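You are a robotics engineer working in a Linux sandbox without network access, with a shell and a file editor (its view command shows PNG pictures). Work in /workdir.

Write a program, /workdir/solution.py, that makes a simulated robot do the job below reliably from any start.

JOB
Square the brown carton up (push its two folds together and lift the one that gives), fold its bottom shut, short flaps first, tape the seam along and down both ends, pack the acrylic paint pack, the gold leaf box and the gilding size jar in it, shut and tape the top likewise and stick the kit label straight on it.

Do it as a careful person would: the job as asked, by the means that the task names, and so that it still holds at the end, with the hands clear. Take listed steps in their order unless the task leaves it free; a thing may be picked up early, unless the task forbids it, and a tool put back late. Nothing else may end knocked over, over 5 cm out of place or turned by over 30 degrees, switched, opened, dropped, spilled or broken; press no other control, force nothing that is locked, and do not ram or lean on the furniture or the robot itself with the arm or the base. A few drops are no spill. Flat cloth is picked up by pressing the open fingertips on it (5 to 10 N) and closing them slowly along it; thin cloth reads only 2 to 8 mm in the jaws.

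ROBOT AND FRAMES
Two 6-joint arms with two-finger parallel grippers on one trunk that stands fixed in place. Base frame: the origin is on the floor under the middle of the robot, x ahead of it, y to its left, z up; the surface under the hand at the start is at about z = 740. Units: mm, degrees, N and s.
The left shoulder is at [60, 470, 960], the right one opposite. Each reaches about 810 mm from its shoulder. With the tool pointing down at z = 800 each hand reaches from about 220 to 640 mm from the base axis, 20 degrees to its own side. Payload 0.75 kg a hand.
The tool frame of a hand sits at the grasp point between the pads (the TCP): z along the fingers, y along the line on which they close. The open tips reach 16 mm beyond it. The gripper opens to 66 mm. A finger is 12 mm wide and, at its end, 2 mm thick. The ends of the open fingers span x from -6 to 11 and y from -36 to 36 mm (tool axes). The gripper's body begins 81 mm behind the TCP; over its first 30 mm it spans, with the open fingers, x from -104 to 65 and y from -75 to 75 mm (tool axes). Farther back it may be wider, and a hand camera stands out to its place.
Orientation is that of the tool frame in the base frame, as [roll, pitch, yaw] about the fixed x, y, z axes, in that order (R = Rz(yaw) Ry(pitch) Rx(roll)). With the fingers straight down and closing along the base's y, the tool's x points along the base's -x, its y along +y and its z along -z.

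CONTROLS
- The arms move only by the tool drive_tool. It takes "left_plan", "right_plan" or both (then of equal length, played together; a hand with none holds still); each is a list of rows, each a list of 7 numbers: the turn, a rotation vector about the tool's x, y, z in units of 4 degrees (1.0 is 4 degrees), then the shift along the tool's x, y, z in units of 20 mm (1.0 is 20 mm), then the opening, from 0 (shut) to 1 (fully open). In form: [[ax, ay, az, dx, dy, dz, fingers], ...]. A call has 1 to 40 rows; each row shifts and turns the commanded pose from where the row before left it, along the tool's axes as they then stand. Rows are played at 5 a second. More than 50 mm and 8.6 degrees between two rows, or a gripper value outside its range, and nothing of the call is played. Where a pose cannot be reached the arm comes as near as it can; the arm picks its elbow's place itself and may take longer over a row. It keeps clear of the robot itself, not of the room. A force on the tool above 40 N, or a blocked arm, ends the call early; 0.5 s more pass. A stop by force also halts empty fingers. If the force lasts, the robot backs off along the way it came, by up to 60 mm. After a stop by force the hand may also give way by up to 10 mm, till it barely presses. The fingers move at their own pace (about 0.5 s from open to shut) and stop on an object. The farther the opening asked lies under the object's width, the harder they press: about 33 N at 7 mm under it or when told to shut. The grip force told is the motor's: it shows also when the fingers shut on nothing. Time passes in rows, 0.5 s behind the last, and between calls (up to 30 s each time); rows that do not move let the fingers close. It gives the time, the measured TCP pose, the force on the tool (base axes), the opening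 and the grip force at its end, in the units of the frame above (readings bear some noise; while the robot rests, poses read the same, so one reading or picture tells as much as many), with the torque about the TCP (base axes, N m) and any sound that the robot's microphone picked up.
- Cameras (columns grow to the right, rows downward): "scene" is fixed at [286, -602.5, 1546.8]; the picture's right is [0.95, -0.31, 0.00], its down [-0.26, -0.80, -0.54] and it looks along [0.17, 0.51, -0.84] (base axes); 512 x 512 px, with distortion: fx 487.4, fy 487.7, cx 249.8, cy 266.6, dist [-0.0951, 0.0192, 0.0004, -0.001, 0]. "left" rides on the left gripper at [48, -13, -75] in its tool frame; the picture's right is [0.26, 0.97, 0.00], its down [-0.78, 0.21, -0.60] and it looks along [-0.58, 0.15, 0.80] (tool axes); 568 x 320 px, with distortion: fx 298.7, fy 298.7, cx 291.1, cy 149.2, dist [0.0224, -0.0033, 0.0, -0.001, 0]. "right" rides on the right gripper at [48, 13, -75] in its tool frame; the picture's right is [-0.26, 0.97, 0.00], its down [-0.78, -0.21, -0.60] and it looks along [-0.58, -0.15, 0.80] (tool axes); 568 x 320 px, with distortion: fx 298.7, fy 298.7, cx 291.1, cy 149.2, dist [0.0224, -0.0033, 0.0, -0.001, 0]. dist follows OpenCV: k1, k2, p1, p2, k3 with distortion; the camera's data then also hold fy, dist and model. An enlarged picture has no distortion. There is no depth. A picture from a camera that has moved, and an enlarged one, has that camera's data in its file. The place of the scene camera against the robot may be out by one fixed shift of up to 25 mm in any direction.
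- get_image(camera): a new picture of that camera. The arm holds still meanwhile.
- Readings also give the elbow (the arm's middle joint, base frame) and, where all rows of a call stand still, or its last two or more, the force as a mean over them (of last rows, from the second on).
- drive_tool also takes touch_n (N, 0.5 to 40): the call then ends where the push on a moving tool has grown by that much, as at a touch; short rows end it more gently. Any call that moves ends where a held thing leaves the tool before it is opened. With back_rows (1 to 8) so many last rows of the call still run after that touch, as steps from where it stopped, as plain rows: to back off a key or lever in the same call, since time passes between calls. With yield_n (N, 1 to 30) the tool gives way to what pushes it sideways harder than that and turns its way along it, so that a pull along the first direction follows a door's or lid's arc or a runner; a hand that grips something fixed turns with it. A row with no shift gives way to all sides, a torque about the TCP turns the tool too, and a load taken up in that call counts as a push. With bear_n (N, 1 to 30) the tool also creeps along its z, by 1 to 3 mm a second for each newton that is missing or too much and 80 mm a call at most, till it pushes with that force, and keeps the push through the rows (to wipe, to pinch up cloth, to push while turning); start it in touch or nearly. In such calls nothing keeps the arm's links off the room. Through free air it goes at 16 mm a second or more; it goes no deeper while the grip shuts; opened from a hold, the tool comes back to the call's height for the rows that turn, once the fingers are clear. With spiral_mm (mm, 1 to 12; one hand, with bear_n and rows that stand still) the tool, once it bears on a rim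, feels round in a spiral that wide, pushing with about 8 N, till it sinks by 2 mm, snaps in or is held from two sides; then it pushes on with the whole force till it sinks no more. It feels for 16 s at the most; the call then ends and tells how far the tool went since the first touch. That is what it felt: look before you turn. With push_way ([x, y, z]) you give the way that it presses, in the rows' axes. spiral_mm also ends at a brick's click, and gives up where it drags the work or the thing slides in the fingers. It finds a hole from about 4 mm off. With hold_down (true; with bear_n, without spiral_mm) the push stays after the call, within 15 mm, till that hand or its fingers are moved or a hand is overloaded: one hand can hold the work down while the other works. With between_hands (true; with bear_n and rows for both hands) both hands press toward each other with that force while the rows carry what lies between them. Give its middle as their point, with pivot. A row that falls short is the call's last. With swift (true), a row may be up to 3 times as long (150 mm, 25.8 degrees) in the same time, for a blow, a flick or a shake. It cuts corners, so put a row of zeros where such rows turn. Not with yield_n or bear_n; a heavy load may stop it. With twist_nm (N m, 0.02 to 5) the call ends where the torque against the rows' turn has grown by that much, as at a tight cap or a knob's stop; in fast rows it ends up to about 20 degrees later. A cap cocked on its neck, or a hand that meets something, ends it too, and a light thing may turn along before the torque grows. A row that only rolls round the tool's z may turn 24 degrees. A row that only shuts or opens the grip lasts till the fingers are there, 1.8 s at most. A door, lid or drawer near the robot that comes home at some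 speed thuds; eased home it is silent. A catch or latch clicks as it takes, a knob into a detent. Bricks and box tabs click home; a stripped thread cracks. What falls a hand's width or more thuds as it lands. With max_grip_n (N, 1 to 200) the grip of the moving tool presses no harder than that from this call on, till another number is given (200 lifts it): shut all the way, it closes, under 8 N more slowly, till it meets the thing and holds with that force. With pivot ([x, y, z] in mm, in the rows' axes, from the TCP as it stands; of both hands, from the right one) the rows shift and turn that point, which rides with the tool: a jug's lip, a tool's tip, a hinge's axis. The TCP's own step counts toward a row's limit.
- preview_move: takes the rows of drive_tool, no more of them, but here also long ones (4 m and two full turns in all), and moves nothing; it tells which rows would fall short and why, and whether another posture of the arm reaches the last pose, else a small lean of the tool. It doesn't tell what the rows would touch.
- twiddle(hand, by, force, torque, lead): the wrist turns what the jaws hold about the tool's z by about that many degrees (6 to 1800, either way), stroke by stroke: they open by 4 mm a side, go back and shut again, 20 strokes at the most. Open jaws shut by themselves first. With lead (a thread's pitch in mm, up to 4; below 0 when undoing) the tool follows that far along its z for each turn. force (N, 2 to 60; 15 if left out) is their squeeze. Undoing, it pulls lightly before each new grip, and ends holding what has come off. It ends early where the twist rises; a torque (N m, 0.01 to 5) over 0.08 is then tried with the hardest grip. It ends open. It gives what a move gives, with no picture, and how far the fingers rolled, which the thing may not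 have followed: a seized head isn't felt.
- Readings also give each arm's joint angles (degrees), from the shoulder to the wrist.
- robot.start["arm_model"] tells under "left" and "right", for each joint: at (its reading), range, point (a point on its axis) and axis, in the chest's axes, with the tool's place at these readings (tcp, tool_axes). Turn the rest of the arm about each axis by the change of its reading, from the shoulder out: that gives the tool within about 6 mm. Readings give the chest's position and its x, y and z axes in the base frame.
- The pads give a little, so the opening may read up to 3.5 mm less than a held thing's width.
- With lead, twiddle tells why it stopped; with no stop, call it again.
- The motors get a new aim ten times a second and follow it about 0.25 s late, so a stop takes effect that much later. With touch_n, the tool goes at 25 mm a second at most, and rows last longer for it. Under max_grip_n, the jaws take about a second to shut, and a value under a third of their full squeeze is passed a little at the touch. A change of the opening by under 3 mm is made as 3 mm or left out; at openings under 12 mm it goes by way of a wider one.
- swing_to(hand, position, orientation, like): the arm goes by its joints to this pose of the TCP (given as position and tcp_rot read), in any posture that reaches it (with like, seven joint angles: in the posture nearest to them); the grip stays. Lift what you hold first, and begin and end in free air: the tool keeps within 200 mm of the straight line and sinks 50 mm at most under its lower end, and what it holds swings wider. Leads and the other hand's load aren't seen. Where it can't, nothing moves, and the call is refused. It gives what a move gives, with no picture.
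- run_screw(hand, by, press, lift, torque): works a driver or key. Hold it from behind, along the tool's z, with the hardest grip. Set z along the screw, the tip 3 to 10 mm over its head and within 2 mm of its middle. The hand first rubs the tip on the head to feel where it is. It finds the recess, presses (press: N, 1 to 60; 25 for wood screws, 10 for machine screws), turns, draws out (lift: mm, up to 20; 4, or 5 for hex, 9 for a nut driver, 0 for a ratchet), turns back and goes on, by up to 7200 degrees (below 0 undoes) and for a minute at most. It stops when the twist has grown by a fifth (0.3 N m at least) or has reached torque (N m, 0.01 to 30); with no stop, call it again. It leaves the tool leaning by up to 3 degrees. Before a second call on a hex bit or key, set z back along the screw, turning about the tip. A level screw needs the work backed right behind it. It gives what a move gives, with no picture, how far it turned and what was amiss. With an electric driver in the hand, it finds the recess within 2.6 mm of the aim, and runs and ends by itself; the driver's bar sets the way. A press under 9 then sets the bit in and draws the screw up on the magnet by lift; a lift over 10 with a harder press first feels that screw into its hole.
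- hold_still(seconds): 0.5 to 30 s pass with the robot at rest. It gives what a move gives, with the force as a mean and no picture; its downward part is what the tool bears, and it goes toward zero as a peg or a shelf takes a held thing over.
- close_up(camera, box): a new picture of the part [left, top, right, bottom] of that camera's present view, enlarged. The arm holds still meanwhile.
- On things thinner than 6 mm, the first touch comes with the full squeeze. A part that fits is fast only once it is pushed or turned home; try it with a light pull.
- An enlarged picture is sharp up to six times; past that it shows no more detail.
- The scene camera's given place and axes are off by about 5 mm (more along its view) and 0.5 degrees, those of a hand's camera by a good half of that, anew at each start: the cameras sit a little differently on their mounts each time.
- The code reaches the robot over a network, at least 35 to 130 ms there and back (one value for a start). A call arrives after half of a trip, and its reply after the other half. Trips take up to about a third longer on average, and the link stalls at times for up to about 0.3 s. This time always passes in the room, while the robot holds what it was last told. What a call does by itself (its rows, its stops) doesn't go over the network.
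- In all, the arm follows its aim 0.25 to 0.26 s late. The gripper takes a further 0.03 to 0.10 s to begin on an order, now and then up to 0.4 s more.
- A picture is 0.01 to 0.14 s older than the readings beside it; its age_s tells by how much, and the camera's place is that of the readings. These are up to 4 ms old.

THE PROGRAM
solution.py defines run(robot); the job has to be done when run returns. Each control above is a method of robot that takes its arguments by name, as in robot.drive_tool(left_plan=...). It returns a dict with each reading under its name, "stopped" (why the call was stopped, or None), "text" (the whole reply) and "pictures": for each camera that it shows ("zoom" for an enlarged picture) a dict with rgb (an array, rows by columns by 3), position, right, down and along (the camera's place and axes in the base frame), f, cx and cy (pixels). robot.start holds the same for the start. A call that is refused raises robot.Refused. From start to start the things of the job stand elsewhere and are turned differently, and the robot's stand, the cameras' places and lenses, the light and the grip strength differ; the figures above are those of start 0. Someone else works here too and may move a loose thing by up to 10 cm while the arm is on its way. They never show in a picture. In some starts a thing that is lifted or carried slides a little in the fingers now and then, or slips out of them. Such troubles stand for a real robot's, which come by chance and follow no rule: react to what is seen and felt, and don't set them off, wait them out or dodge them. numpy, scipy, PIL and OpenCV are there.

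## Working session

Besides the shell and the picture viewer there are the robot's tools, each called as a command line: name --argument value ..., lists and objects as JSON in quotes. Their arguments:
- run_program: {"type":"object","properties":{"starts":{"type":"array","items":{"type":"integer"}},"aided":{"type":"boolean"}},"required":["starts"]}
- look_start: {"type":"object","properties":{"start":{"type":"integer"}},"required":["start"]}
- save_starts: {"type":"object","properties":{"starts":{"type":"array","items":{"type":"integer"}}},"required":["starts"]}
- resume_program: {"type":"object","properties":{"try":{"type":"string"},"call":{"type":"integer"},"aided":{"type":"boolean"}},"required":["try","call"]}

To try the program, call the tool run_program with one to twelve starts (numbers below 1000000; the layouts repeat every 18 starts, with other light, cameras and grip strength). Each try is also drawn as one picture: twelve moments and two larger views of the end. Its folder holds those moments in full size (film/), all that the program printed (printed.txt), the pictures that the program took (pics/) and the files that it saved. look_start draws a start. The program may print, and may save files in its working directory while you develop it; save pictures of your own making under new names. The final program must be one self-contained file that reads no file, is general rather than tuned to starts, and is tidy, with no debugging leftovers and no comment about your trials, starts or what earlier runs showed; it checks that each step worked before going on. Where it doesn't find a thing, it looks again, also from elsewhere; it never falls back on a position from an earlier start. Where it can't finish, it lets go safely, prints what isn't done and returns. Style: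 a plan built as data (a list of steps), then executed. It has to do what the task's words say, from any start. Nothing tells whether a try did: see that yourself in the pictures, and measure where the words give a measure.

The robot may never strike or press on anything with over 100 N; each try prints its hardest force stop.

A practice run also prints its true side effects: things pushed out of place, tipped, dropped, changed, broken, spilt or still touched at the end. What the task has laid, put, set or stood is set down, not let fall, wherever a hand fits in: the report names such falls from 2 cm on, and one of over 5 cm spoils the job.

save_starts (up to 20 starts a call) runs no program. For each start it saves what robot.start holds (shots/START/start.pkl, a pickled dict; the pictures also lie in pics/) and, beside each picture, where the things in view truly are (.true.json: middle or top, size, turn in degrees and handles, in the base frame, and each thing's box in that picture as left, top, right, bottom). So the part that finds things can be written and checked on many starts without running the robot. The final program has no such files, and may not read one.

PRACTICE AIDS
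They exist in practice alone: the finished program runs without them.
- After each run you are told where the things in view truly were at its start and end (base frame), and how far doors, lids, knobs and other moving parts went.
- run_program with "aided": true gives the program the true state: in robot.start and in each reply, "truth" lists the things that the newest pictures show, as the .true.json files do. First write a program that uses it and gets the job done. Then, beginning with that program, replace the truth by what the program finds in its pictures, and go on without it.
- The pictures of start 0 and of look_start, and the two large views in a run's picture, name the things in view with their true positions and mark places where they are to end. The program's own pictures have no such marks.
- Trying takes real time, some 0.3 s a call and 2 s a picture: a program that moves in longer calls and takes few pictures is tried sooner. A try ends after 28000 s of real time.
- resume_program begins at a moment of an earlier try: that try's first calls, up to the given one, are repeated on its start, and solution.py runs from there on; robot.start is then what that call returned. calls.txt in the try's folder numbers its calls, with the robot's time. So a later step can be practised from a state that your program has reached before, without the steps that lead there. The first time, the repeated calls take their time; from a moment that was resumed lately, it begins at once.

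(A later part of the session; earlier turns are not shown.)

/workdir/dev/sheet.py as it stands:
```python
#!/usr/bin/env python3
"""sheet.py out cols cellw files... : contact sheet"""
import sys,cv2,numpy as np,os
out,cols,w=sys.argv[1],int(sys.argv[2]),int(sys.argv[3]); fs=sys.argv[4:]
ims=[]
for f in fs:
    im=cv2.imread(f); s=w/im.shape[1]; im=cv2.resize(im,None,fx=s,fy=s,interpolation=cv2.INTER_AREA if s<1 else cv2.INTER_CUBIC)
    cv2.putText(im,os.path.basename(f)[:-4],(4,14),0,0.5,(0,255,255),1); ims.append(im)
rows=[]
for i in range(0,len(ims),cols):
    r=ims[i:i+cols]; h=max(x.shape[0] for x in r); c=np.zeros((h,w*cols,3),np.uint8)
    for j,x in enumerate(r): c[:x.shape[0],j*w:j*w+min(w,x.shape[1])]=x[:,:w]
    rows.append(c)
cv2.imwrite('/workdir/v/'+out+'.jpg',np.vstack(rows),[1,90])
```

```bash
cd /workdir; awk '/^== 4/{on=1} /^== 9/{on=0} on' runs/113_start1091/log.txt | grep -v heard | sed 's/  */ /g; s/\. / /g; s/\.\]/]/g; s/\[ /[/g; s/ \]/]/g' | grep -v "confirm\|find None\|update None" | cut -c1-150 | uniq | head -64
```

```text
== 4 stand it bottom up (call 215, t 462, real 870)
 true ly [385.3 -137.9 818.8] x [-0.1 -100 0] z [-100 0.1 0] sh 90 fl [1 18]
 231 take l [357 -28 845] e[-0.9 -0.3 2.3] r0.3 F[-3 17 5] w48.2 | r [359 -249 841] e[-1.2 0.5 -1.2] r0.7 F[2 -12 0] w48.2
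 232 move l [323 -40 895] e[-1 1.3 0.5] r0.3 F[-10 15 6] w47.9 | r [452 -221 895] e[-3.1 -0.2 0.7] r0.6 F[1 -13 5] w48.2
 true up [371.3 -142.1 865.8] az 128.0 tilt 0 sh 88 fl [-0 0 1 0] [-13 18 0 -0]
== 5 fold the short bottom flaps (call 237, t 515, real 919)
 true up [371.2 -142.1 865.9] az 128.0 tilt 0 sh 88 fl [-0 0 1 0] [0 18 1 -0]
 253 fold l [317 -98 894] e[0.1 -0.3 3.8] r0.4 F[7 -16 2] w0.0 | r [400 -204 891] e[-1 3.4 0.7] r0.3 F[0 5 6] w0.0
 true up [371.6 -144.9 865.8] az 128.8 tilt 0 sh 88 fl [-0 74 1 76] [-12 18 1 -0]
== 6 fold the long bottom flaps (call 263, t 574, real 984)
 true up [371.6 -144.9 865.8] az 128.8 tilt 0 sh 88 fl [-0 74 1 76] [-12 18 1 0]
 true up [371.6 -144.9 865.8] az 128.8 tilt 0 sh 88 fl [-0 74 1 76] [-12 18 0 -0]
 280 press r [393 -130 910] e[1.8 0.2 2.1] r0.6 F[1 2 5] w65.3
 283 fold l [297 -99 935] e[-2.3 -2.3 3.4] r0.6 F[-1 -1 4] w2.6
 true up [371.4 -146.5 865.8] az 129.1 tilt 1 sh 89 fl [-0 89 73 88] [-13 18 1 0]
 293 fold r [446 -193 941] e[0.4 1.6 1.6] r0.4 F[5 2 4] w2.6
 true up [371.1 -142.6 866.3] az 126.9 tilt 0 sh 88 fl [64 88 43 89] [-12 18 0 -0]
 306 catch l [324 -104 955] e[-2.7 -3.7 11.3] r1.3 F[-1 -3 8] w63.7
 308 press l [327 -104 927] e[-11.5 -2 0.5] r1.3 F[-4 2 14] w49.5
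 true up [372.3 -142.1 866] az 126.8 tilt 0 sh 87 fl [90 90 90 90] [0 18 -1 -0]
== 7 tape the bottom (call 311, t 667, real 1068)
 328 lift r [396 -663 857] e[-1.5 2.6 -2.3] r0.3 F[-1 0 -11] w21.8
 336 seat r [371 -305 1062] e[1.5 -0.6 -4.6] r0.4 F[-6 -4 -8] w21.8
 337 round r [492 -289 1046] e[-0.9 -0.6 -4.5] r0.7 F[-10 -4 -6] w21.8
 true up [372.7 -142.1 866.1] az 126.7 tilt 0 sh 87 fl [90 90 90 90] [0 18 -1 0]
 343 in_hand [77/144 p3] [-2.6 0.2 3.5 0.7 0.3 3] nominal [-139 2 -40] seen [-134 -2 -39] true slant -85 roller [-137 -1 -42]
 347 start r [450 -238 1106] e[1.2 -3.4 2] r0.6 F[7 2 5] w21.8
 348 roll r [397 -161 1108] e[5.3 -2.3 4.6] r1.1 F[-2 -4 2] w21.8
 349 away l [338 -104 979] e[-0.7 -1.4 2.5] r0.4 F[1 -1 -5] w61.7
 353 press l [383 -64 926] e[-0.5 -1.5 0.2] r0.7 F[3 -3 18] w0.0
 true up [369.8 -144 865.6] az 126.8 tilt 0 sh 87 fl [90 90 90 90] [-14 18 0 0]
 355 in_hand [84/117 p3] [2.1 0.2 -1.3 -0.7 -2 0.1] nominal [-9 -2 16] seen [-7 -6 16] true slant -95 roller [-9 -7 11]
 361 finish r [282 2 1060] e[3.8 -2 1.5] r1.5 F[0 16 2] w22.1
 370 down r [397 -664 760] e[-1.2 1.7 -0.3] r0.5 F[-4 5 5] w21.8
 true up [366.9 -153.2 865.8] az 128.7 tilt 0 sh 87 fl [90 90 90 90] [-13 18 0 0]
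 375 tape_shows False (8 calls)
!! Setback at 'tape the bottom': it has not worked
 true up [361.7 -151.2 865.9] az 129.3 tilt 0 sh 87 fl [90 90 90 90] [0 18 0 1]
 385 away r [491 -308 1031] e[0.5 0.4 0.2] r0.2 F[0 0 -6] w64.0
 386 away l [214 -32 1023] e[1.5 0.1 -1.1] r0.5 F[1 0 -5] w66.0
 true up [367 -153.3 865.9] az 128.7 tilt 0 sh 87 fl [90 90 90 90] [0 18 0 1]
 403 tape_shows False (8 calls)
== 7 tape the bottom (call 411, t 836, real 1278)
 418 catch l [321 -112 948] e[-0.3 -0.3 3.6] r0.4 F[0 -2 4] w63.0
 419 press l [322 -113 926] e[-11.2 0.8 0.4] r1.7 F[-6 8 17] w50.2
 true up [367.8 -154 865.8] az 128.7 tilt 1 sh 88 fl [90 90 90 90] [-14 18 0 1]
 444 lift r [398 -665 856] e[-1.8 -0.4 -2.8] r0.4 F[-2 -1 -9] w21.8
 452 seat r [372 -318 1062] e[1 -1.9 -4.2] r0.6 F[-7 -5 -7] w21.8
 453 round r [494 -295 1045] e[0.1 -0.2 -5.4] r0.5 F[-8 -3 -7] w21.8
 true up [368.2 -154.4 865.7] az 128.7 tilt 1 sh 88 fl [90 90 90 90] [0 0 0 1]
 458 in_hand [89/152 p3] [-1.4 -0.2 2.3 1.2 -0.2 1.7] nominal [-140 -3 -36] seen [-139 -7 -37] true slant -85 roller [-138 -7 -39]
 462 start r [447 -245 1107] e[0.7 -2.7 2.3] r0.4 F[8 2 6] w21.8
 463 roll r [391 -171 1109] e[5.3 -2 5.1] r1.2 F[-2 -5 4] w21.8
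 464 away l [333 -115 979] e[-0.1 -1.4 2.8] r0.5 F[-1 -1 -6] w62.4
 468 press l [375 -74 926] e[-0.4 0.3 0.2] r0.8 F[2 -3 16] w0.0
 true up [366.6 -155.6 865.2] az 128.8 tilt 1 sh 88 fl [90 90 90 90] [-15 0 2 1]
 470 in_hand [82/119 p3] [3.6 0.6 -0.4 0.4 -1.5 0.2] nominal [-8 -4 17] seen [-8 -6 15] true slant -95 roller [-8 -9 11]
 476 finish r [273 -16 1060] e[3.7 -2.2 1.1] r1.6 F[-1 12 0] w21.8
 485 down r [397 -665 759] e[-2.2 -0.6 -1.5] r0.9 F[-5 3 4] w21.8
 true up [368.3 -168.2 865.8] az 131.7 tilt 1 sh 88 fl [90 90 90 90] [-13 0 0 1]
 490 tape_shows False (8 calls)
!! Setback at 'tape the bottom': it has not worked
 true up [363 -166.1 865.9] az 132.3 tilt 1 sh 88 fl [90 90 90 90] [0 18 0 1]
 500 away r [497 -319 1031] e[1 1 0] r0.2 F[-2 -1 -6] w65.7
```

```bash
cd /workdir; awk '/^== 0/{on=1} /^== 4/{on=0} on' runs/113_start1091/log.txt | sed 's/  */ /g; s/\. / /g; s/\.\]/]/g; s/\[ /[/g; s/ \]/]/g' | grep -v "confirm" | cut -c1-150 | uniq | tail -42; ls runs/113_start1091/look_0[12]*; python dev/sheet.py a 1 1450 $(ls runs/113_start1091/look_0[12]* | awk -F_ '$3>165 && $3<222' | tail -5)
```

```text
 tape gun [429.6 -650.4] -7 err [1.1 0.4] -1.7
 label feeder [550.4 -15.3] -1 err [-0.3 -0.4] -1.2
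 leaflet [669.6 -370.1] -4
 acrylic paint pack [382 101.2] -71 err [-1.8 2.5] -0.9
 gold leaf box [329.5 -69.5] -51 err [-0.7 0.3] 0.9
 gilding size jar [548 104.6] 0 err [-1.8 1.5] 0.0
== 1 lay the flat carton ready (call 65, t 199, real 513)
 80 lift l [329 -73 839] e[-0.4 -3.1 1.1] r0.4 F[1 -1 -5] w48.8
 87 down l [290 307 760] e[0.5 0.2 0.8] r0.3 F[2 0 3] w48.8
 89 find None [59/60 d1.6 n1 p2] gold leaf box [296 308.2] 179 err [-2.8 1.6] -0.6
 true ly [528.5 -288.7 746.3] x [2.4 -100 -0.1] z [-100 -2.4 0] sh 2 fl [0 0]
 104 take r [601 -316 757] e[1.8 1.5 3.4] r0.7 F[-9 -2 14] w0.0
 105 move r [479 -297 758] e[9.3 -9.6 3.7] r2.5 F[10 3 6] w0.0
 110 find None [150/158 d0.6 n1 p2] ly [390.9 -246.3 746.1] x [0.7 -100 0] z [-100 -0.7 0] sh 2 fl [0 0]
 true ly [390.7 -245.6 746.3] x [0.4 -100 -0.1] z [-100 -0.4 -0.1] sh 2 fl [0 0]
 127 lift l [382 102 832] e[-0 0.3 -2.2] r0.2 F[0 0 -6] w51.2
 134 down l [441 306 756] e[0.9 -1.5 1.2] r0.8 F[0 1 2] w51.2
 136 find None [57/57 d1.1 n1 p2] acrylic paint pack [442.1 307.6] 0 err [-2.6 4.4] -0.4
 true ly [390.7 -245.6 746.3] x [0.4 -100 -0.1] z [-100 -0.4 -0.1] sh 2 fl [0 0]
 155 take l [300 -125 759] e[-0.2 -2.5 5.2] r0.5 F[-4 8 13] w0.0 | r [374 -361 757] e[2.5 1 2.6] r0.7 F[-8 -2 19] w0.0
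 156 move l [306 -85 763] e[0.7 -5.2 8.8] r1.2 F[4 -10 4] w0.0 | r [379 -321 755] e[4.1 -1.1 0.9] r1.0 F[-6 -4 16] w0.0
 160 find None [206/210 d0.6 n1 p3] ly [396 -207.8 746.1] x [-1.1 -100 -0] z [-100 1.1 0] sh 2 fl [0 0]
 true ly [396.3 -207 746.3] x [-1.5 -100 -0.1] z [-100 1.5 -0] sh 2 fl [0 0]
== 2 push its folds together and lift the one that gives (call 163, t 373, real 766)
 true ly [396.3 -207.1 746.3] x [-1.5 -100 -0.1] z [-100 1.5 -0] sh 2 fl [0 0]
 179 down l [399 -20 743] e[0.5 0.6 1.5] r0.3 F[-7 9 9] w0.0 | r [393 -409 740] e[-0.4 -1.3 0.5] r0.3 F[-1 -2 10] w0.0
 180 touch l [402 -24 743] e[3.9 3.3 1.6] r0.4 F[-6 11 9] w0.0 | r [392 -394 743] e[-2.1 -5.3 -0.9] r0.7 F[-2 -5 -5] w0.0
 181 squeeze l [395 -25 743] e[-2.8 -1.4 2] r1.1 F[7 20 4] w0.0 | r [391 -394 743] e[-3.2 0.6 -0.3] r2.2 F[5 -26 -3] w0.0
 182 lift l [394 -25 744] e[-4 -1.2 2.5] r1.1 F[3 7 2] w0.0 | r [392 -368 821] e[-2.4 6.9 3.8] r2.0 F[5 -10 2] w0.0
 185 ease l [395 -25 743] e[-3.1 -1.7 1.7] r0.7 F[-6 6 6] w0.0 | r [393 -382 797] e[-1.5 2.2 -0.1] r0.3 F[-6 -2 1] w0.0
 186 find None [112/136 d1.0 n2 p3] ly [397.4 -203.4 772.9] x [-0.8 -100 -0] z [-100 0.8 0] sh 23 fl [2 1]
 true ly [397.4 -201.7 773.9] x [-1.4 -100 -0.3] z [-100 1.4 0.1] sh 24 fl [0 1]
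== 3 square the carton up (call 189, t 416, real 811)
 true ly [397.4 -201.7 773.9] x [-1.4 -100 -0.3] z [-100 1.4 0.1] sh 24 fl [0 1]
 true ly [397.4 -201.7 774] x [-1.3 -100 -0.3] z [-100 1.3 0.1] sh 24 fl [0 1]
 205 down l [401 -21 743] e[2.4 1.9 1.5] r0.4 F[-8 10 11] w0.0 | r [397 -361 797] e[0.8 -2 -0.4] r0.2 F[1 -1 4] w49.8
 206 touch l [403 -24 743] e[4.3 4.3 1.7] r0.5 F[-7 13 10] w0.0 | r [396 -361 795] e[-0 -1.2 -1.7] r0.2 F[3 -2 2] w30.4
 207 lift l [402 -26 743] e[3.1 2.1 1.6] r0.5 F[2 1 4] w0.0 | r [397 -234 886] e[0.2 -3.1 -0.6] r0.2 F[-6 -9 5] w45.9
 208 hold r [397 -234 886] e[0.1 -2.7 -0.7] r0.2 F[-7 -9 14] w45.5
 210 bend r [399 -150 849] e[1.4 -12.7 4.3] r1.4 F[-16 -19 20] w64.0
 212 find None [103/133 d1.2 n16 p3] ly [387.2 -138.7 818.5] x [1 -100 -0] z [-100 -1 0] sh 90 fl [1 4]
 true ly [385.3 -137.9 818.8] x [-0.2 -100 0.1] z [-100 0.2 -0] sh 90 fl [0 18]
runs/113_start1091/look_0101_confirm.jpg
runs/113_start1091/look_0110_find.jpg
runs/113_start1091/look_0113_confirm.jpg
runs/113_start1091/look_0121_confirm.jpg
runs/113_start1091/look_0136_find.jpg
runs/113_start1091/look_0143_confirm.jpg
runs/113_start1091/look_0151_confirm.jpg
runs/113_start1091/look_0160_find.jpg
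runs/113_start1091/look_0167_confirm.jpg
runs/113_start1091/look_0175_confirm.jpg
runs/113_start1091/look_0186_find.jpg
runs/113_start1091/look_0193_confirm.jpg
runs/113_start1091/look_0201_confirm.jpg
runs/113_start1091/look_0212_find.jpg
runs/113_start1091/look_0219_confirm.jpg
runs/113_start1091/look_0227_confirm.jpg
runs/113_start1091/look_0234_find.jpg
runs/113_start1091/look_0241_confirm.jpg
runs/113_start1091/look_0249_confirm.jpg
runs/113_start1091/look_0255_find.jpg
runs/113_start1091/look_0268_confirm.jpg
runs/113_start1091/look_0276_confirm.jpg
runs/113_start1091/look_0284_update.jpg
runs/113_start1091/look_0294_update.jpg
```

View /workdir/v/a.jpg

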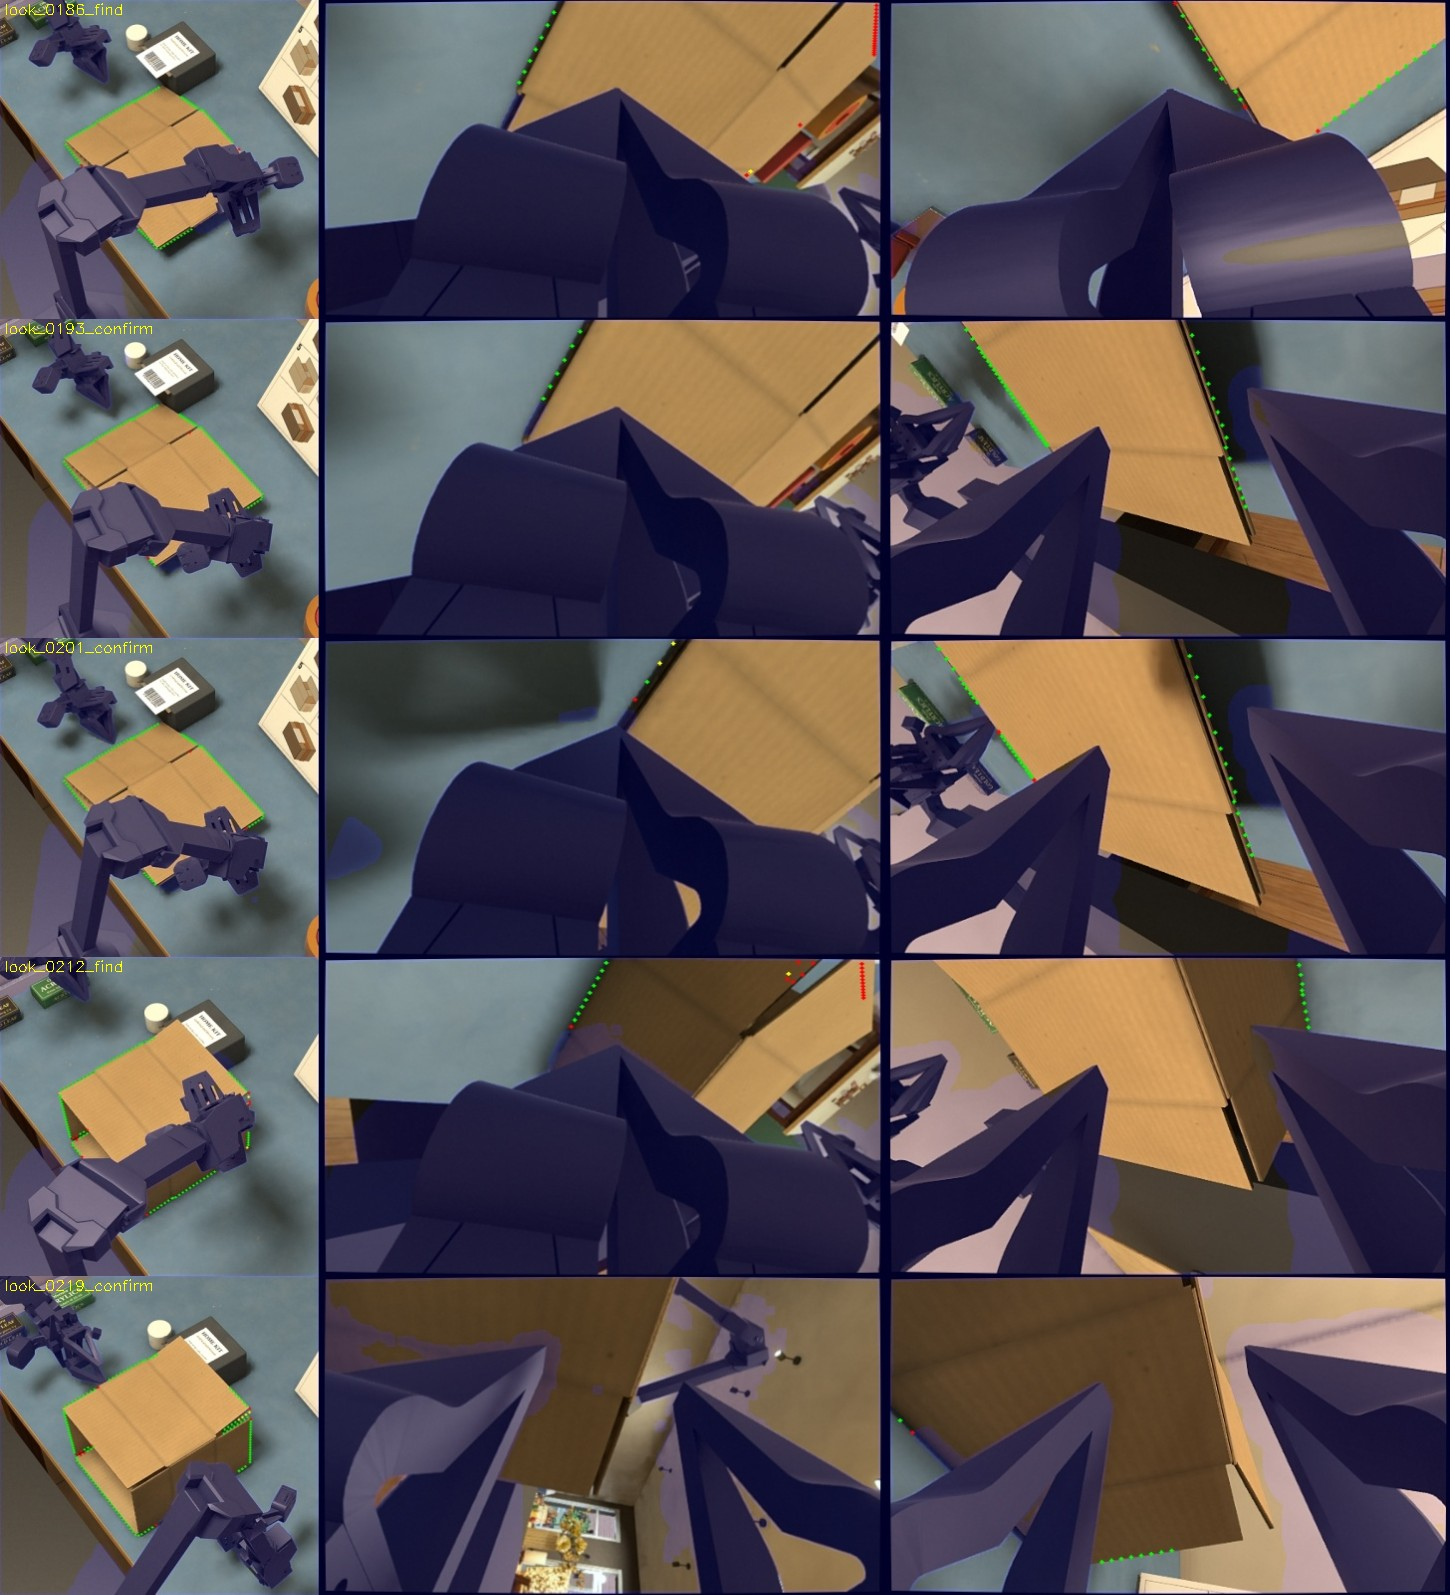

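```bash
cd /workdir; ls; ls src dev | head -80; wc -l src/*.py; cp -r src dev/src_v12; cat src/final.sh; cat src/build.sh
```

```text
__pycache__
dev
pics
runs
shots
solution.py
src
start0
v
dev:
007_start13.pkl
007_start8.pkl
col0.py
dry.py
e1.py
e10.py
e11.py
e12.py
e13.py
e14.py
e15.py
e16.py
e17.py
e18.py
e2.py
e3.py
e4.py
e5.py
e6.py
e7.py
e8.py
e9.py
final_v1.py
grid.py
gun0.py
gun1.py
kin.py
lay.py
lib0.py
lib1.py
mk.sh
p.sh
s040.pkl
s042.pkl
s043.pkl
s044.pkl
s046.pkl
sheet.py
src_v1
src_v10
src_v11
src_v2
src_v3
src_v4
src_v5
src_v6
src_v7
src_v8
src_v9
steps0.py
steps1.py
steps2.py
t.py
t2.py
t3.py
t4.py
t5.py
tape0.py
vis0.py

src:
build.sh
cfg.json
dev_common.py
dev_log.py
dry.py
final.sh
off.py
s1_geom.py
s2_arm.py
s3_world.py
s4_1pic.py
s4_2eyes.py
s5_steps.py
s6_main.py
    66 src/dev_common.py
   182 src/dev_log.py
    65 src/dry.py
    54 src/off.py
   196 src/s1_geom.py
   507 src/s2_arm.py
   272 src/s3_world.py
   329 src/s4_1pic.py
   310 src/s4_2eyes.py
  1186 src/s5_steps.py
   154 src/s6_main.py
  3321 total
#!/bin/bash
cd /workdir/src; cat s1_geom.py s2_arm.py s3_world.py s4_1pic.py s4_2eyes.py s5_steps.py s6_main.py > ../solution.py
python - <<'P'
import ast,re,collections
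src=open('/workdir/solution.py').read(); t=ast.parse(src)
words=collections.Counter(re.findall(r'[A-Za-z_]\w*',src))
names=set()
for n in ast.walk(t):
    if isinstance(n,(ast.FunctionDef,ast.ClassDef)): names.add(n.name)
    elif isinstance(n,ast.Name) and isinstance(n.ctx,ast.Store): names.add(n.id)
    elif isinstance(n,ast.alias): names.add(n.asname or n.name)
    elif isinstance(n,ast.arg): names.add(n.arg)
    elif isinstance(n,ast.Attribute) and isinstance(n.ctx,ast.Store): names.add(n.attr)
print('lines',src.count('\n'),'longest',max(map(len,src.splitlines())),'once:',sorted(n for n in names if words[n]==1))
P
#!/bin/bash
# build.sh 'json cfg' extra files...
cd /workdir/src; echo "$1" > cfg.json; shift
cat s1_geom.py s2_arm.py s3_world.py s4_*.py s5_*.py s6_main.py dev_common.py dev_log.py "$@" > ../solution.py
python -m py_compile ../solution.py
python - <<'P'
import json,pickle
c=json.load(open('cfg.json'))
if c.get('from'): print('resume',c['from'],pickle.load(open(f"/workdir/runs/{c['from']}/ck{c['first']:02d}.pkl",'rb'))['n'])
P
```

```bash
cd /workdir; cat src/s6_main.py
```

```text
# ---------------------------------------------------------------------------- checks

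def seen_carton(job, all_round=False):
    job.eyes.find(job.scene.carton, all_round)
    return job.scene.carton


def is_squared(carton):
    return abs(carton.shear - 90) < 13


def lies_ready(job):
    carton = seen_carton(job)
    return is_squared(carton) or erecting_move(job, carton).spare > 0


def is_open(job):
    return seen_carton(job).shear >= GAPING


def is_square(job):
    return is_squared(seen_carton(job))


def is_set(job, standing, work):
    carton = seen_carton(job)
    return carton.stands == standing and work(job, carton).spare > 0


def stands_for_sealing(job):
    return is_set(job, True, sealing_move)


def is_turned(job):
    return is_set(job, False, standing_move) or job.scene.carton.stands_on_bottom


def is_top_up(job):
    return is_set(job, True, packing_move) and job.scene.carton.stands_on_bottom


def flaps_within(job, walls, least, most, all_round=False):
    angles = seen_carton(job, all_round).flaps[0, list(walls)]
    return least < angles.min() and angles.max() < most


def is_shut(job):
    """Whether all flaps are down; a hand that holds them has to bear on both sides of the seam."""
    if not flaps_within(job, range(4), 70, 100):
        return False
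    _, across, up = place(invert(top_of(job.scene.carton)), origin(job.left.pose))
    return job.left.is_free or (abs(across) < 19 and 0 < up < 20)


def is_taped(job):
    seen_carton(job)
    return not job.holds_flaps and tape_shows(job) and is_shut(job)


def gun_is_back(job):
    return job.held is None and job.scene.gun.name not in job.homes


def is_packed(job, index):
    seen_carton(job)
    item = job.scene.items[index]
    return item.slot is not None and item_shows(job, item)


def is_labelled(job):
    seen_carton(job)
    skew = label_skew(job)
    return skew is not None and abs(skew) < 10


def hands_are_clear(job):
    return all(gaps(arm.body(), job.scene.boxes()) > 20 for arm in job.rig.arms)


# ---------------------------------------------------------------------------- the plan

class Step(NamedTuple):
    name: str
    do: Callable
    check: Callable
    anchor: bool = False    # after a setback, the work goes on from the last anchor


def sealing(end):
    return [Step(f"fold the short {end} flaps", fold_short_flaps,
                 partial(flaps_within, walls=(LEFT, RIGHT), least=55, most=100, all_round=True)),
            Step(f"fold the long {end} flaps", fold_long_flaps, is_shut),
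            Step(f"tape the {end}", tape_seam, is_taped),
            Step("have the tape gun back in its place", return_gun, gun_is_back, anchor=True)]


def spreading(kind, walls):
    return Step(f"spread the {kind} flaps", partial(spread_flaps, walls=walls),
                partial(flaps_within, walls=walls, least=-90, most=-12))


PLAN = [
    Step("find the things", lambda job: job.eyes.survey(), lambda job: not job.scene.unseen, anchor=True),
    Step("lay the flat carton ready", lay_carton_ready, lies_ready, anchor=True),
    Step("push its folds together and lift the one that gives", open_carton, is_open),
    Step("square the carton up", square_carton, is_square),
    Step("stand it bottom up", partial(set_carton, standing=True, places=sealing_places, work=sealing_move),
         stands_for_sealing, anchor=True),
    *sealing("bottom"),
    Step("lay it on its side", partial(set_carton, standing=False, places=turning_places, work=standing_move),
         is_turned, anchor=True),
    Step("stand it top up", partial(set_carton, standing=True, places=packing_places, work=packing_move),
         is_top_up),
    spreading("long", (NEAR, FAR)),
    spreading("short", (LEFT, RIGHT)),
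    *(Step(f"pack the {item.name}", partial(pack_item, index=index), partial(is_packed, index=index))
      for index, item in enumerate(Scene().items)),
    Step("draw it over for taping", tow_to_sealing, stands_for_sealing, anchor=True),
    *sealing("top"),
    Step("make room for the label", make_room_for_label, partial(is_set, standing=True, work=label_move),
         anchor=True),
    Step("stick the label on", stick_label, is_labelled),
    Step("take the hands clear", clear_hands, hands_are_clear, anchor=True),
]
MOST_RETRIES = 5


def work_through(job, plan):
    """Carry out the steps, going back after setbacks; returns those that are not done."""
    index, begun, retries = 0, 0, [0] * len(plan)
    while index < len(plan):
        step, job.retries = plan[index], retries[index]
        try:
            if index >= begun or not step.check(job):
                begun = max(begun, index + 1)
                step.do(job)
                require(step.check(job), "it has not worked")
            index += 1
        except (Trouble, ValueError) as trouble:
            print(f"Setback at '{step.name}': {trouble}")
            with suppress(Trouble, ValueError):
                job.let_go()
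            retries[index] += 1
            if retries[index] > MOST_RETRIES or job.held:
                break
            while index and not plan[index].anchor:
                index -= 1
    return plan[index:]


def run(robot):
    job = Job(robot)
    for step in work_through(job, PLAN):
        print("Not done:", step.name)
```

```bash
cd /workdir; sed -n 1,420p src/s5_steps.py
```

```text
# ---------------------------------------------------------------------------- shared moves

class Grasp(NamedTuple):
    """How a hand holds a thing."""
    arm: Arm
    pose: np.ndarray    # of the hand, in the thing's frame
    width: float
    opening: float      # with which the hand comes to the thing
    squeeze: float
    load: Load

    @property
    def holds(self):
        return self.arm.width > self.width - 4


class Job:
    """The robot at work, with what it knows and what it holds."""

    def __init__(self, robot):
        self.rig = Rig(robot)
        self.scene = Scene()
        self.eyes = Eyes(self.rig, self.scene)
        self.left, self.right = self.rig.arms
        self.held = None        # a thing in hand, the grasp, and the pose it was taken from
        self.homes = {}         # where things that have slipped were taken from
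        self.holds_flaps = False    # which spring open when they are let go
        self.retries = 0        # of the present step

    def begin(self, *tracks):
        """Bring the arms to the starts of their tracks."""
        for track in tracks:
            self.rig.travel(track.arm, track.rows[0, :6], self.scene.room(), track.rows[0, 6])

    def play(self, name, *tracks, **options):
        self.rig.play(*(track[name] for track in tracks), **options)

    def close_in(self, *tracks):
        self.play("near", *tracks)
        self.rig.settle(*(track.arm for track in tracks))

    def approach(self, *tracks):
        self.begin(*tracks)
        self.close_in(*tracks)

    def reach(self, thing, plan, what, hands=2):
        """Plan a move, clear its way and bring the hands of its first tracks close to the thing;
        all over again if the thing then turns out to be elsewhere."""
        if self.retries:
            self.eyes.find(thing)
        for attempt in range(6):
            move = feasible(plan(), what)
            if move.cartons and make_way(self, move):
                continue
            tracks = move.tracks[:hands]
            idle = self.rig.other(tracks[0].arm)
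            if idle.is_free and ball_gaps(tracks[0].balls(), idle.body()).min() < (40 if hands == 2 else 150):
                self.eyes.rest(idle, origin(thing.pose))
            self.begin(*tracks)
            if self.eyes.confirm(thing, 2, attempt):
                self.close_in(*tracks)
                if self.eyes.confirm(thing, 5, attempt):
                    return move
                self.rig.play(*(track["near"].reversed() for track in tracks))
            self.eyes.find(thing)
        raise Trouble(f"the {thing.name} does not stay in one place")

    def pick_up(self, thing, grasp, track):
        arm = grasp.arm
        self.play("in", track)
        require(np.linalg.norm(arm.miss) < 8, f"the hand does not get round the {thing.name}")
        self.play("shut", track, max_grip_n=grasp.squeeze)
        require(abs(arm.width - grasp.width) < 4, f"the jaws have missed the {thing.name}")
        self.held = thing, grasp, self.homes.pop(thing.name, arm.target @ invert(grasp.pose))
        arm.load, thing.pose = grasp.load, None
        self.play("lift", track)
        self.check_hold()

    def check_hold(self):
        thing, grasp, _ = self.held
        require(grasp.holds, f"the {thing.name} has slipped")

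    def set_down(self, track):
        """Set down the thing in hand; returns its pose."""
        _, grasp, _ = self.held
        self.approach(track)
        self.check_hold()
        self.play("down", track)
        pose = grasp.arm.target @ invert(grasp.pose)
        self.held, grasp.arm.load = None, Load()
        self.play("open", track)
        self.play("leave", track)
        return pose

    def put_back(self):
        thing, grasp, home = self.held
        tracks = (put_track(grasp, shift(*aside) @ home, self.scene.room())
                  for aside in itertools.product((0, -20, 20), repeat=2))
        pose = self.set_down(feasible(first_possible(tracks), f"put the {thing.name} back", AT_A_PINCH))
        thing.pose = shift(*(origin(pose) - origin(home))[:2]) @ home

    def draw_back(self, arm):
        """Ease the hand's push, open it a little if it is empty, and take it up and back."""
        grip = arm.row[6] if arm.load.weight else min(1, (arm.width + 12) / JAWS)
        ways = ((50, 0), (40, 40), (0, 50), (0, 0))
        if not arm.load.weight and arm.row[6] == 0:
            ways = ((10, 60), (0, 40)) + ways
        legs = ({"away": [Key(arm.target, grip, rows=4), Key(shift(z=up) @ arm.target @ back(out), grip)]}
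                for up, out in ways)
        tracks = (Track(arm, way, Room([]), start=arm.row) for way in legs)
        self.play("away", feasible(first_possible(tracks), "draw back", -math.inf))

    def notice_loss(self):
        """If the thing in hand is gone, expect it under the hand; returns it if that is on the table."""
        if not self.held or self.held[1].holds:
            return None
        (thing, grasp, home), carton = self.held, self.scene.carton
        thing.pose = shift(*(origin(grasp.arm.pose) - origin(home @ grasp.pose))[:2]) @ home
        self.held, self.homes[thing.name], grasp.arm.load = None, home, Load()
        if isinstance(thing, Item) and carton.stands_on_bottom and carton.is_under(origin(thing.pose)):
            return thing.settle_in(carton, thing.pose)
        return thing

    def let_go(self):
        """Put back what is in hand, free both hands, and look for what has slipped."""
        lost = None
        for arm in (self.right, self.left):
            for _ in range(3):
                lost = self.notice_loss() or lost
                with suppress(Trouble):
                    self.draw_back(arm)
                    if self.held and self.held[1].arm is arm:
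                        self.put_back()
                    break
        if self.holds_flaps:
            self.scene.carton, self.holds_flaps = self.scene.carton.sprung(), False
        if lost:
            self.eyes.find(lost)


class Move(NamedTuple):
    """Tracks for the hands, and the shapes that the carton goes through meanwhile."""
    tracks: tuple
    cartons: tuple = ()
    limit: float = AMPLE
    grasp: Grasp = None
    cramps: Callable = None     # tells of an item whether it would be hard to get at afterwards

    @property
    def spare(self):
        return min([self.limit] + [track.spare for track in self.tracks])

    def carton_balls(self):
        return np.array([as_balls(np.vstack([panel.dots(25) for panel in carton.boxes()]))
                         for carton in self.cartons])

    def heeding(self, room):
        """The move, rated also by how near the carton comes to the things in the room."""
        if self.spare <= 0:
            return self
        balls = self.carton_balls()
        gap = gaps(balls, room.boxes)
        return self._replace(limit=min(self.limit, leeway(gap.min() + max(0, AMPLE - gap[0]) + 2),
                                       room.loose_gaps(balls[1:] if len(balls) > 1 else balls).min() - 3))

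    def touches(self, item):
        balls = [track.balls() for track in self.tracks] + [self.carton_balls()] * bool(self.cartons)
        return (min(gaps(each, [item.box()]).min() for each in balls) < IN_THE_WAY
                or bool(self.cramps and self.cramps(item)))


def best_track(arm, variants, room, **how):
    return best_of(Track(arm, legs, room, **how) for legs in variants)


def feasible(option, what, least=0.0):
    require(option is not None and option.spare > least, f"no room or reach to {what}")
    return option


def pick_track(grasp, poses, room, lift=80):
    """The best way to take a thing from above, as if it had one of these poses."""
    def legs(pose):
        def key(opening, up=0, **how):
            return Key(shift(z=up) @ pose @ grasp.pose, opening, **how)

        return {"near": [key(grasp.opening, 90), key(grasp.opening, 40)], "in": [key(grasp.opening, pace=10)],
                "shut": [key(0), key(0, rows=7)], "lift": [key(0, lift, pace=15)]}

    return best_track(grasp.arm, map(legs, poses), room, may_flip=False)


def put_track(grasp, pose, room, clear=80):
    def key(opening, up=0, **how):
        return Key(shift(z=up) @ pose @ grasp.pose, opening, **how)

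    held, loose = grasp.width / JAWS, min(1, (grasp.width + 10) / JAWS)
    legs = {"near": [key(held, clear), key(held, 14)], "down": [key(held, 1, pace=4)],
            "open": [key(loose, rows=3)], "leave": [key(loose, clear + 10, pace=15)]}
    track = Track(grasp.arm, legs, room, load=grasp.load, may_flip=False)
    if track.rows is not None:
        track.rows[:track.spans["down"][-1].stop, 6] = 0
    return track


def work_room(scene):
    """The obstacles for work on the carton."""
    return Room(scene.boxes(scene.carton, *scene.items), [item.box() for item in scene.loose_items()])


def make_way(job, *moves):
    """Set aside the loose items that lie in the way of these moves; tells if there were any."""
    for count in range(2 * len(job.scene.items)):
        blocking = [item for item in job.scene.loose_items() if any(m.touches(item) for m in moves)]
        if not blocking:
            return count > 0
        set_aside(job, blocking, moves)
    raise Trouble("things remain in the way")


# ---------------------------------------------------------------------------- moving the carton

class Hold(NamedTuple):
    """A hand on the carton: its pose (or one for each stage), opening and push in the carton's frame."""
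    pose: np.ndarray
    grip: float
    push: np.ndarray
    friction: float = 0.0       # that the hand has to overcome on the way
    give: float = 0.0           # how far the carton yields before the hand holds it


def carrying(hold, way):
    """A hand that takes the carton along by pressing on it."""
    hands, pushes = way @ hold.pose, way[:, :3, :3] @ hold.push

    def key(stage, gap=0, lift=0, pressed=0, pull=NOWHERE, **how):
        return Key(shift(*(lift * Z - gap * unit(pushes[stage]))) @ hands[stage], hold.grip,
                   pressed * pushes[stage] + pull, **how)

    steps = np.diff(origin(hands), axis=0)
    pulls = hold.friction * steps / (np.linalg.norm(steps, axis=1, keepdims=True) + .1)
    return {"near": [key(0, hold.give + 30, 40), key(0, hold.give + 15)],
            "take": [key(0, pace=6), key(0, pressed=1, rows=3)],
            "move": [key(stage, pressed=1, pull=pull, pace=12) for stage, pull in enumerate(pulls, 1)]
            + [key(-1, pressed=1)],
            "leave": [key(-1, rows=3), key(-1, hold.give + 15, pace=15), key(-1, hold.give + 30, 40)]}


def carry_move(job, carton, way, left_ways, right_ways):
    """The best of each hand's ways, if it has any, to take the carton through the poses of `way`."""
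    room = work_room(job.scene)
    move = Move((), tuple(replace(carton, pose=pose) for pose in way)).heeding(room)
    for arm, variants in ((job.left, left_ways), (job.right, right_ways)):
        if variants and move.spare > 0:
            move = move._replace(tracks=move.tracks + (best_track(arm, variants, room),))
    return move


def carry(job, move, pinched=False):
    arms = [track.arm for track in move.tracks]
    job.play("take", *move.tracks, max_grip_n=HARDEST)
    if pinched:
        check_pinch(*arms)
    job.play("move", *move.tracks)
    job.rig.settle(*arms, within=2.5)
    job.scene.carton = move.cartons[-1].upright()
    job.play("leave", *move.tracks)


def level_ways(first, last):
    """Ways along the table from one pose to the other; the turn and the sideways shift each come
    all along, late or early."""
    shares = np.linspace(0, 1, 9)
    timings = [timing.clip(0, 1) for timing in (shares, (shares - .4) / .6, shares / .6)]
    for sideways, turned in itertools.product(timings, timings):
        way = blend(first, last, turned)
        way[:, :3, 3] = origin(first) + np.c_[shares, sideways, shares] * (origin(last) - origin(first))
        yield way


DRAG_PRESS = 14.0
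GYRATION = 105.0    # radius at which the table's friction acts on the flat carton


def pressed_flat(carton):
    """The lying carton as it is under a finger, and by how much it yields till then."""
    return Carton.lying(carton.base, FLAT), WIDTH * sin(carton.shear - FLAT)


def drag_move(job, carton, goal):
    """Both hands press the lying carton flat and take it along."""
    flat, give = pressed_flat(carton)

    def ways(side, pull, spots, way):
        for (dip, toward), (x, y) in itertools.product(((58, 70), (50, 50), (50, 90), (38, 65)), spots):
            hand = invert(flat.pose) @ flat.base @ shift(x, y, 14) @ aim(-side * toward, dip)
            yield carrying(Hold(hand, 0, -DRAG_PRESS * Y, pull, give), way)

    return best_of(carry_move(job, flat, way, ways(1, 3.5, ((-20, 50), (-90, 50), (-90, -30), (-100, 80)), way),
                              ways(-1, 6, ((-20, -190), (-90, -190)), way))
                   for way in level_ways(flat.pose, goal.pose))


def trailing(pose, spots):
    """The poses of a flat carton that swings behind a finger which goes through the spots."""
    way = [pose]
    for here, there in zip(spots, spots[1:]):
        lever = here - origin(way[-1])
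        turn = np.cross(lever, there - here)[2] / (GYRATION ** 2 + lever @ lever)
        way.append(shift(*there) @ rot_z(np.degrees(turn)) @ shift(*-here) @ way[-1])
    return way


def fetch_move(job, carton, misplacement):
    """The right hand alone presses the lying carton flat and takes it as near to its place as it can."""
    flat, give = pressed_flat(carton)
    middle = flat.base @ shift(0, -WIDTH / 2, 14)

    def option(spots):
        holds = (Hold(aim(toward, 58), 0, -DRAG_PRESS * Z, 6, give) for toward in (70, 40, 100, 10))
        way = np.array([shift(*spot) for spot in spots])
        return carry_move(job, flat, trailing(flat.pose, spots), None, (carrying(hold, way) for hold in holds))

    paths = [place(middle, (x, y, 0)) + np.linspace(NOWHERE, (ahead, aside, 0), 7)
             for x, y, ahead, aside in itertools.product((-70, 0, 70), range(-120, 121, 30),
                                                         range(-160, 81, 30), range(-60, 181, 30))]
    paths.sort(key=lambda spots: misplacement(flat.at(trailing(flat.pose, spots)[-1]).base))
    return best_of(map(option, paths))


def tow_move(job, carton, goal):
    """Each hand sets a long flap of the open carton upright and draws it along the table; the left one
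    as steeply as it can, to pass over the short flap."""
    def legs(side, style, way):
        wall = NEAR if side > 0 else FAR
        first, last = carton.flaps[0, wall], goal.flaps[0, wall]

        def key(pose, angle, grip=0, out=0, **how):
            return Key(flap_grip(pose, side, angle, *style) @ back(out), grip, **how)

        start, end = way[0], way[-1]
        bends = np.r_[np.linspace(first, last + (last - first) * .8, 8), last]
        return {"near": [key(start, first, .6, 55), key(start, first, .6, 35)],
                "take": [key(start, first, .6, pace=10), key(start, first), key(start, first, rows=5)],
                "move": [key(start, angle, rows=3) for angle in bends]
                + [key(pose, last, pace=12) for pose in way[1:]],
                "leave": [key(end, last, .5, rows=3), key(end, last, .5, 55)]}

    return best_of(carry_move(job, goal, way, *([legs(side, style, way) for style in FLAP_STYLES[::-side]]
                                                for side in (1, -1)))
                   for way in level_ways(carton.pose, goal.pose))


def lift_move(job, carton, goal):
    """Both hands squeeze the short walls and take the carton to the goal; on its shut bottom it slides."""
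    start, end = carton.pose, goal.pose
    swivel = wrap(heading(end) - heading(start))
    tip = turn_of(invert(rot_z(swivel) @ start) @ end)[0]
    shares = np.linspace(0, 1, 9)
    poses = rot_z(shares * swivel) @ start @ rot_x(shares * tip)
    poses[:, :3, 3] = origin(blend(start, end, np.minimum(2 * shares, 1)))
    poses[:, 2, 3] = TABLE + 180 if abs(tip) > 45 else start[2, 3] + 20 * (not carton.stands_on_bottom)
    ups = [pose[2, :3].round() for pose in (start, end)]
    spot = np.clip(ups[0] + ups[1], -1, 1) * (0, 24, 28)
    left = math.copysign(1, start[1, 0])
    way = np.array([start, *poses, end])
    slants = [*itertools.product((0, 16, -16), repeat=2), *[(35, 35), (-35, -35)] * int(abs(tip) < 45)]

    def ways(side):
        level = shift(*(spot + side * (LENGTH / 2 + 6) * X)) @ aim(90 + 90 * side, 0)
        for leans, roll in itertools.product(slants, (0, 180)):
            hands = level @ rot_y(np.interp(np.r_[0, shares, 1], (0, 1), leans)) @ rot_z(roll)
            yield carrying(Hold(hands, .72, -side * 14 * X), way)

    return carry_move(job, carton, way, ways(left), ways(-left))


def relocate(job, mover, goals, work, what):
    """Bring the carton to the first of the goals that leaves room for `work`."""
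    def option(goal):
        planned = work(job, goal.upright())
        if planned.spare <= 0:
            return planned, planned
        move = mover(job, job.scene.carton, goal)
        return move._replace(limit=min(move.limit, planned.spare)), planned

    move, planned = best_of(map(option, goals), lambda pair: pair[0].spare)
    make_way(job, feasible(move, what), planned)
    goal = move.cartons[-1]
    move = job.reach(job.scene.carton, lambda: mover(job, job.scene.carton, goal), what)
    carry(job, move, pinched=mover is tow_move)


def turning_places(scene):
    nearest = max(355, scene.near_edge + 55)
    return [(x, y, toward) for toward in (90, 102) for x in (nearest, nearest + 25)
            for y in (-100, -60, -140, -20, -180)]


def sealing_places(scene):
    nearest = max(370, scene.near_edge + 62)
    return [(x, y, toward) for toward in (124, 122, 126, 120, 128) for x in (nearest, nearest + 15)
            for y in (-145, -130, -160)]


def packing_places(scene):
    nearest = max(335, scene.near_edge + 55)
    return [(x, y, toward) for x in (nearest, nearest + 20) for y in (-20, 10, -50, 40) for toward in (90, 102)]


def tip_move(job, carton, places):
    return best_of(lift_move(job, carton, carton.tipped().moved_to(*p)) for p in places)


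def set_carton(job, standing, places, work):
    """Set the carton down at one of the places, standing or lying as asked. If that takes a quarter
    turn, its top goes away from the robot."""
    carton = job.scene.carton
    turned = carton if carton.stands == standing else carton.tipped()
    relocate(job, lift_move, [turned.moved_to(*p) for p in places(job.scene)], work, "turn the carton")
```

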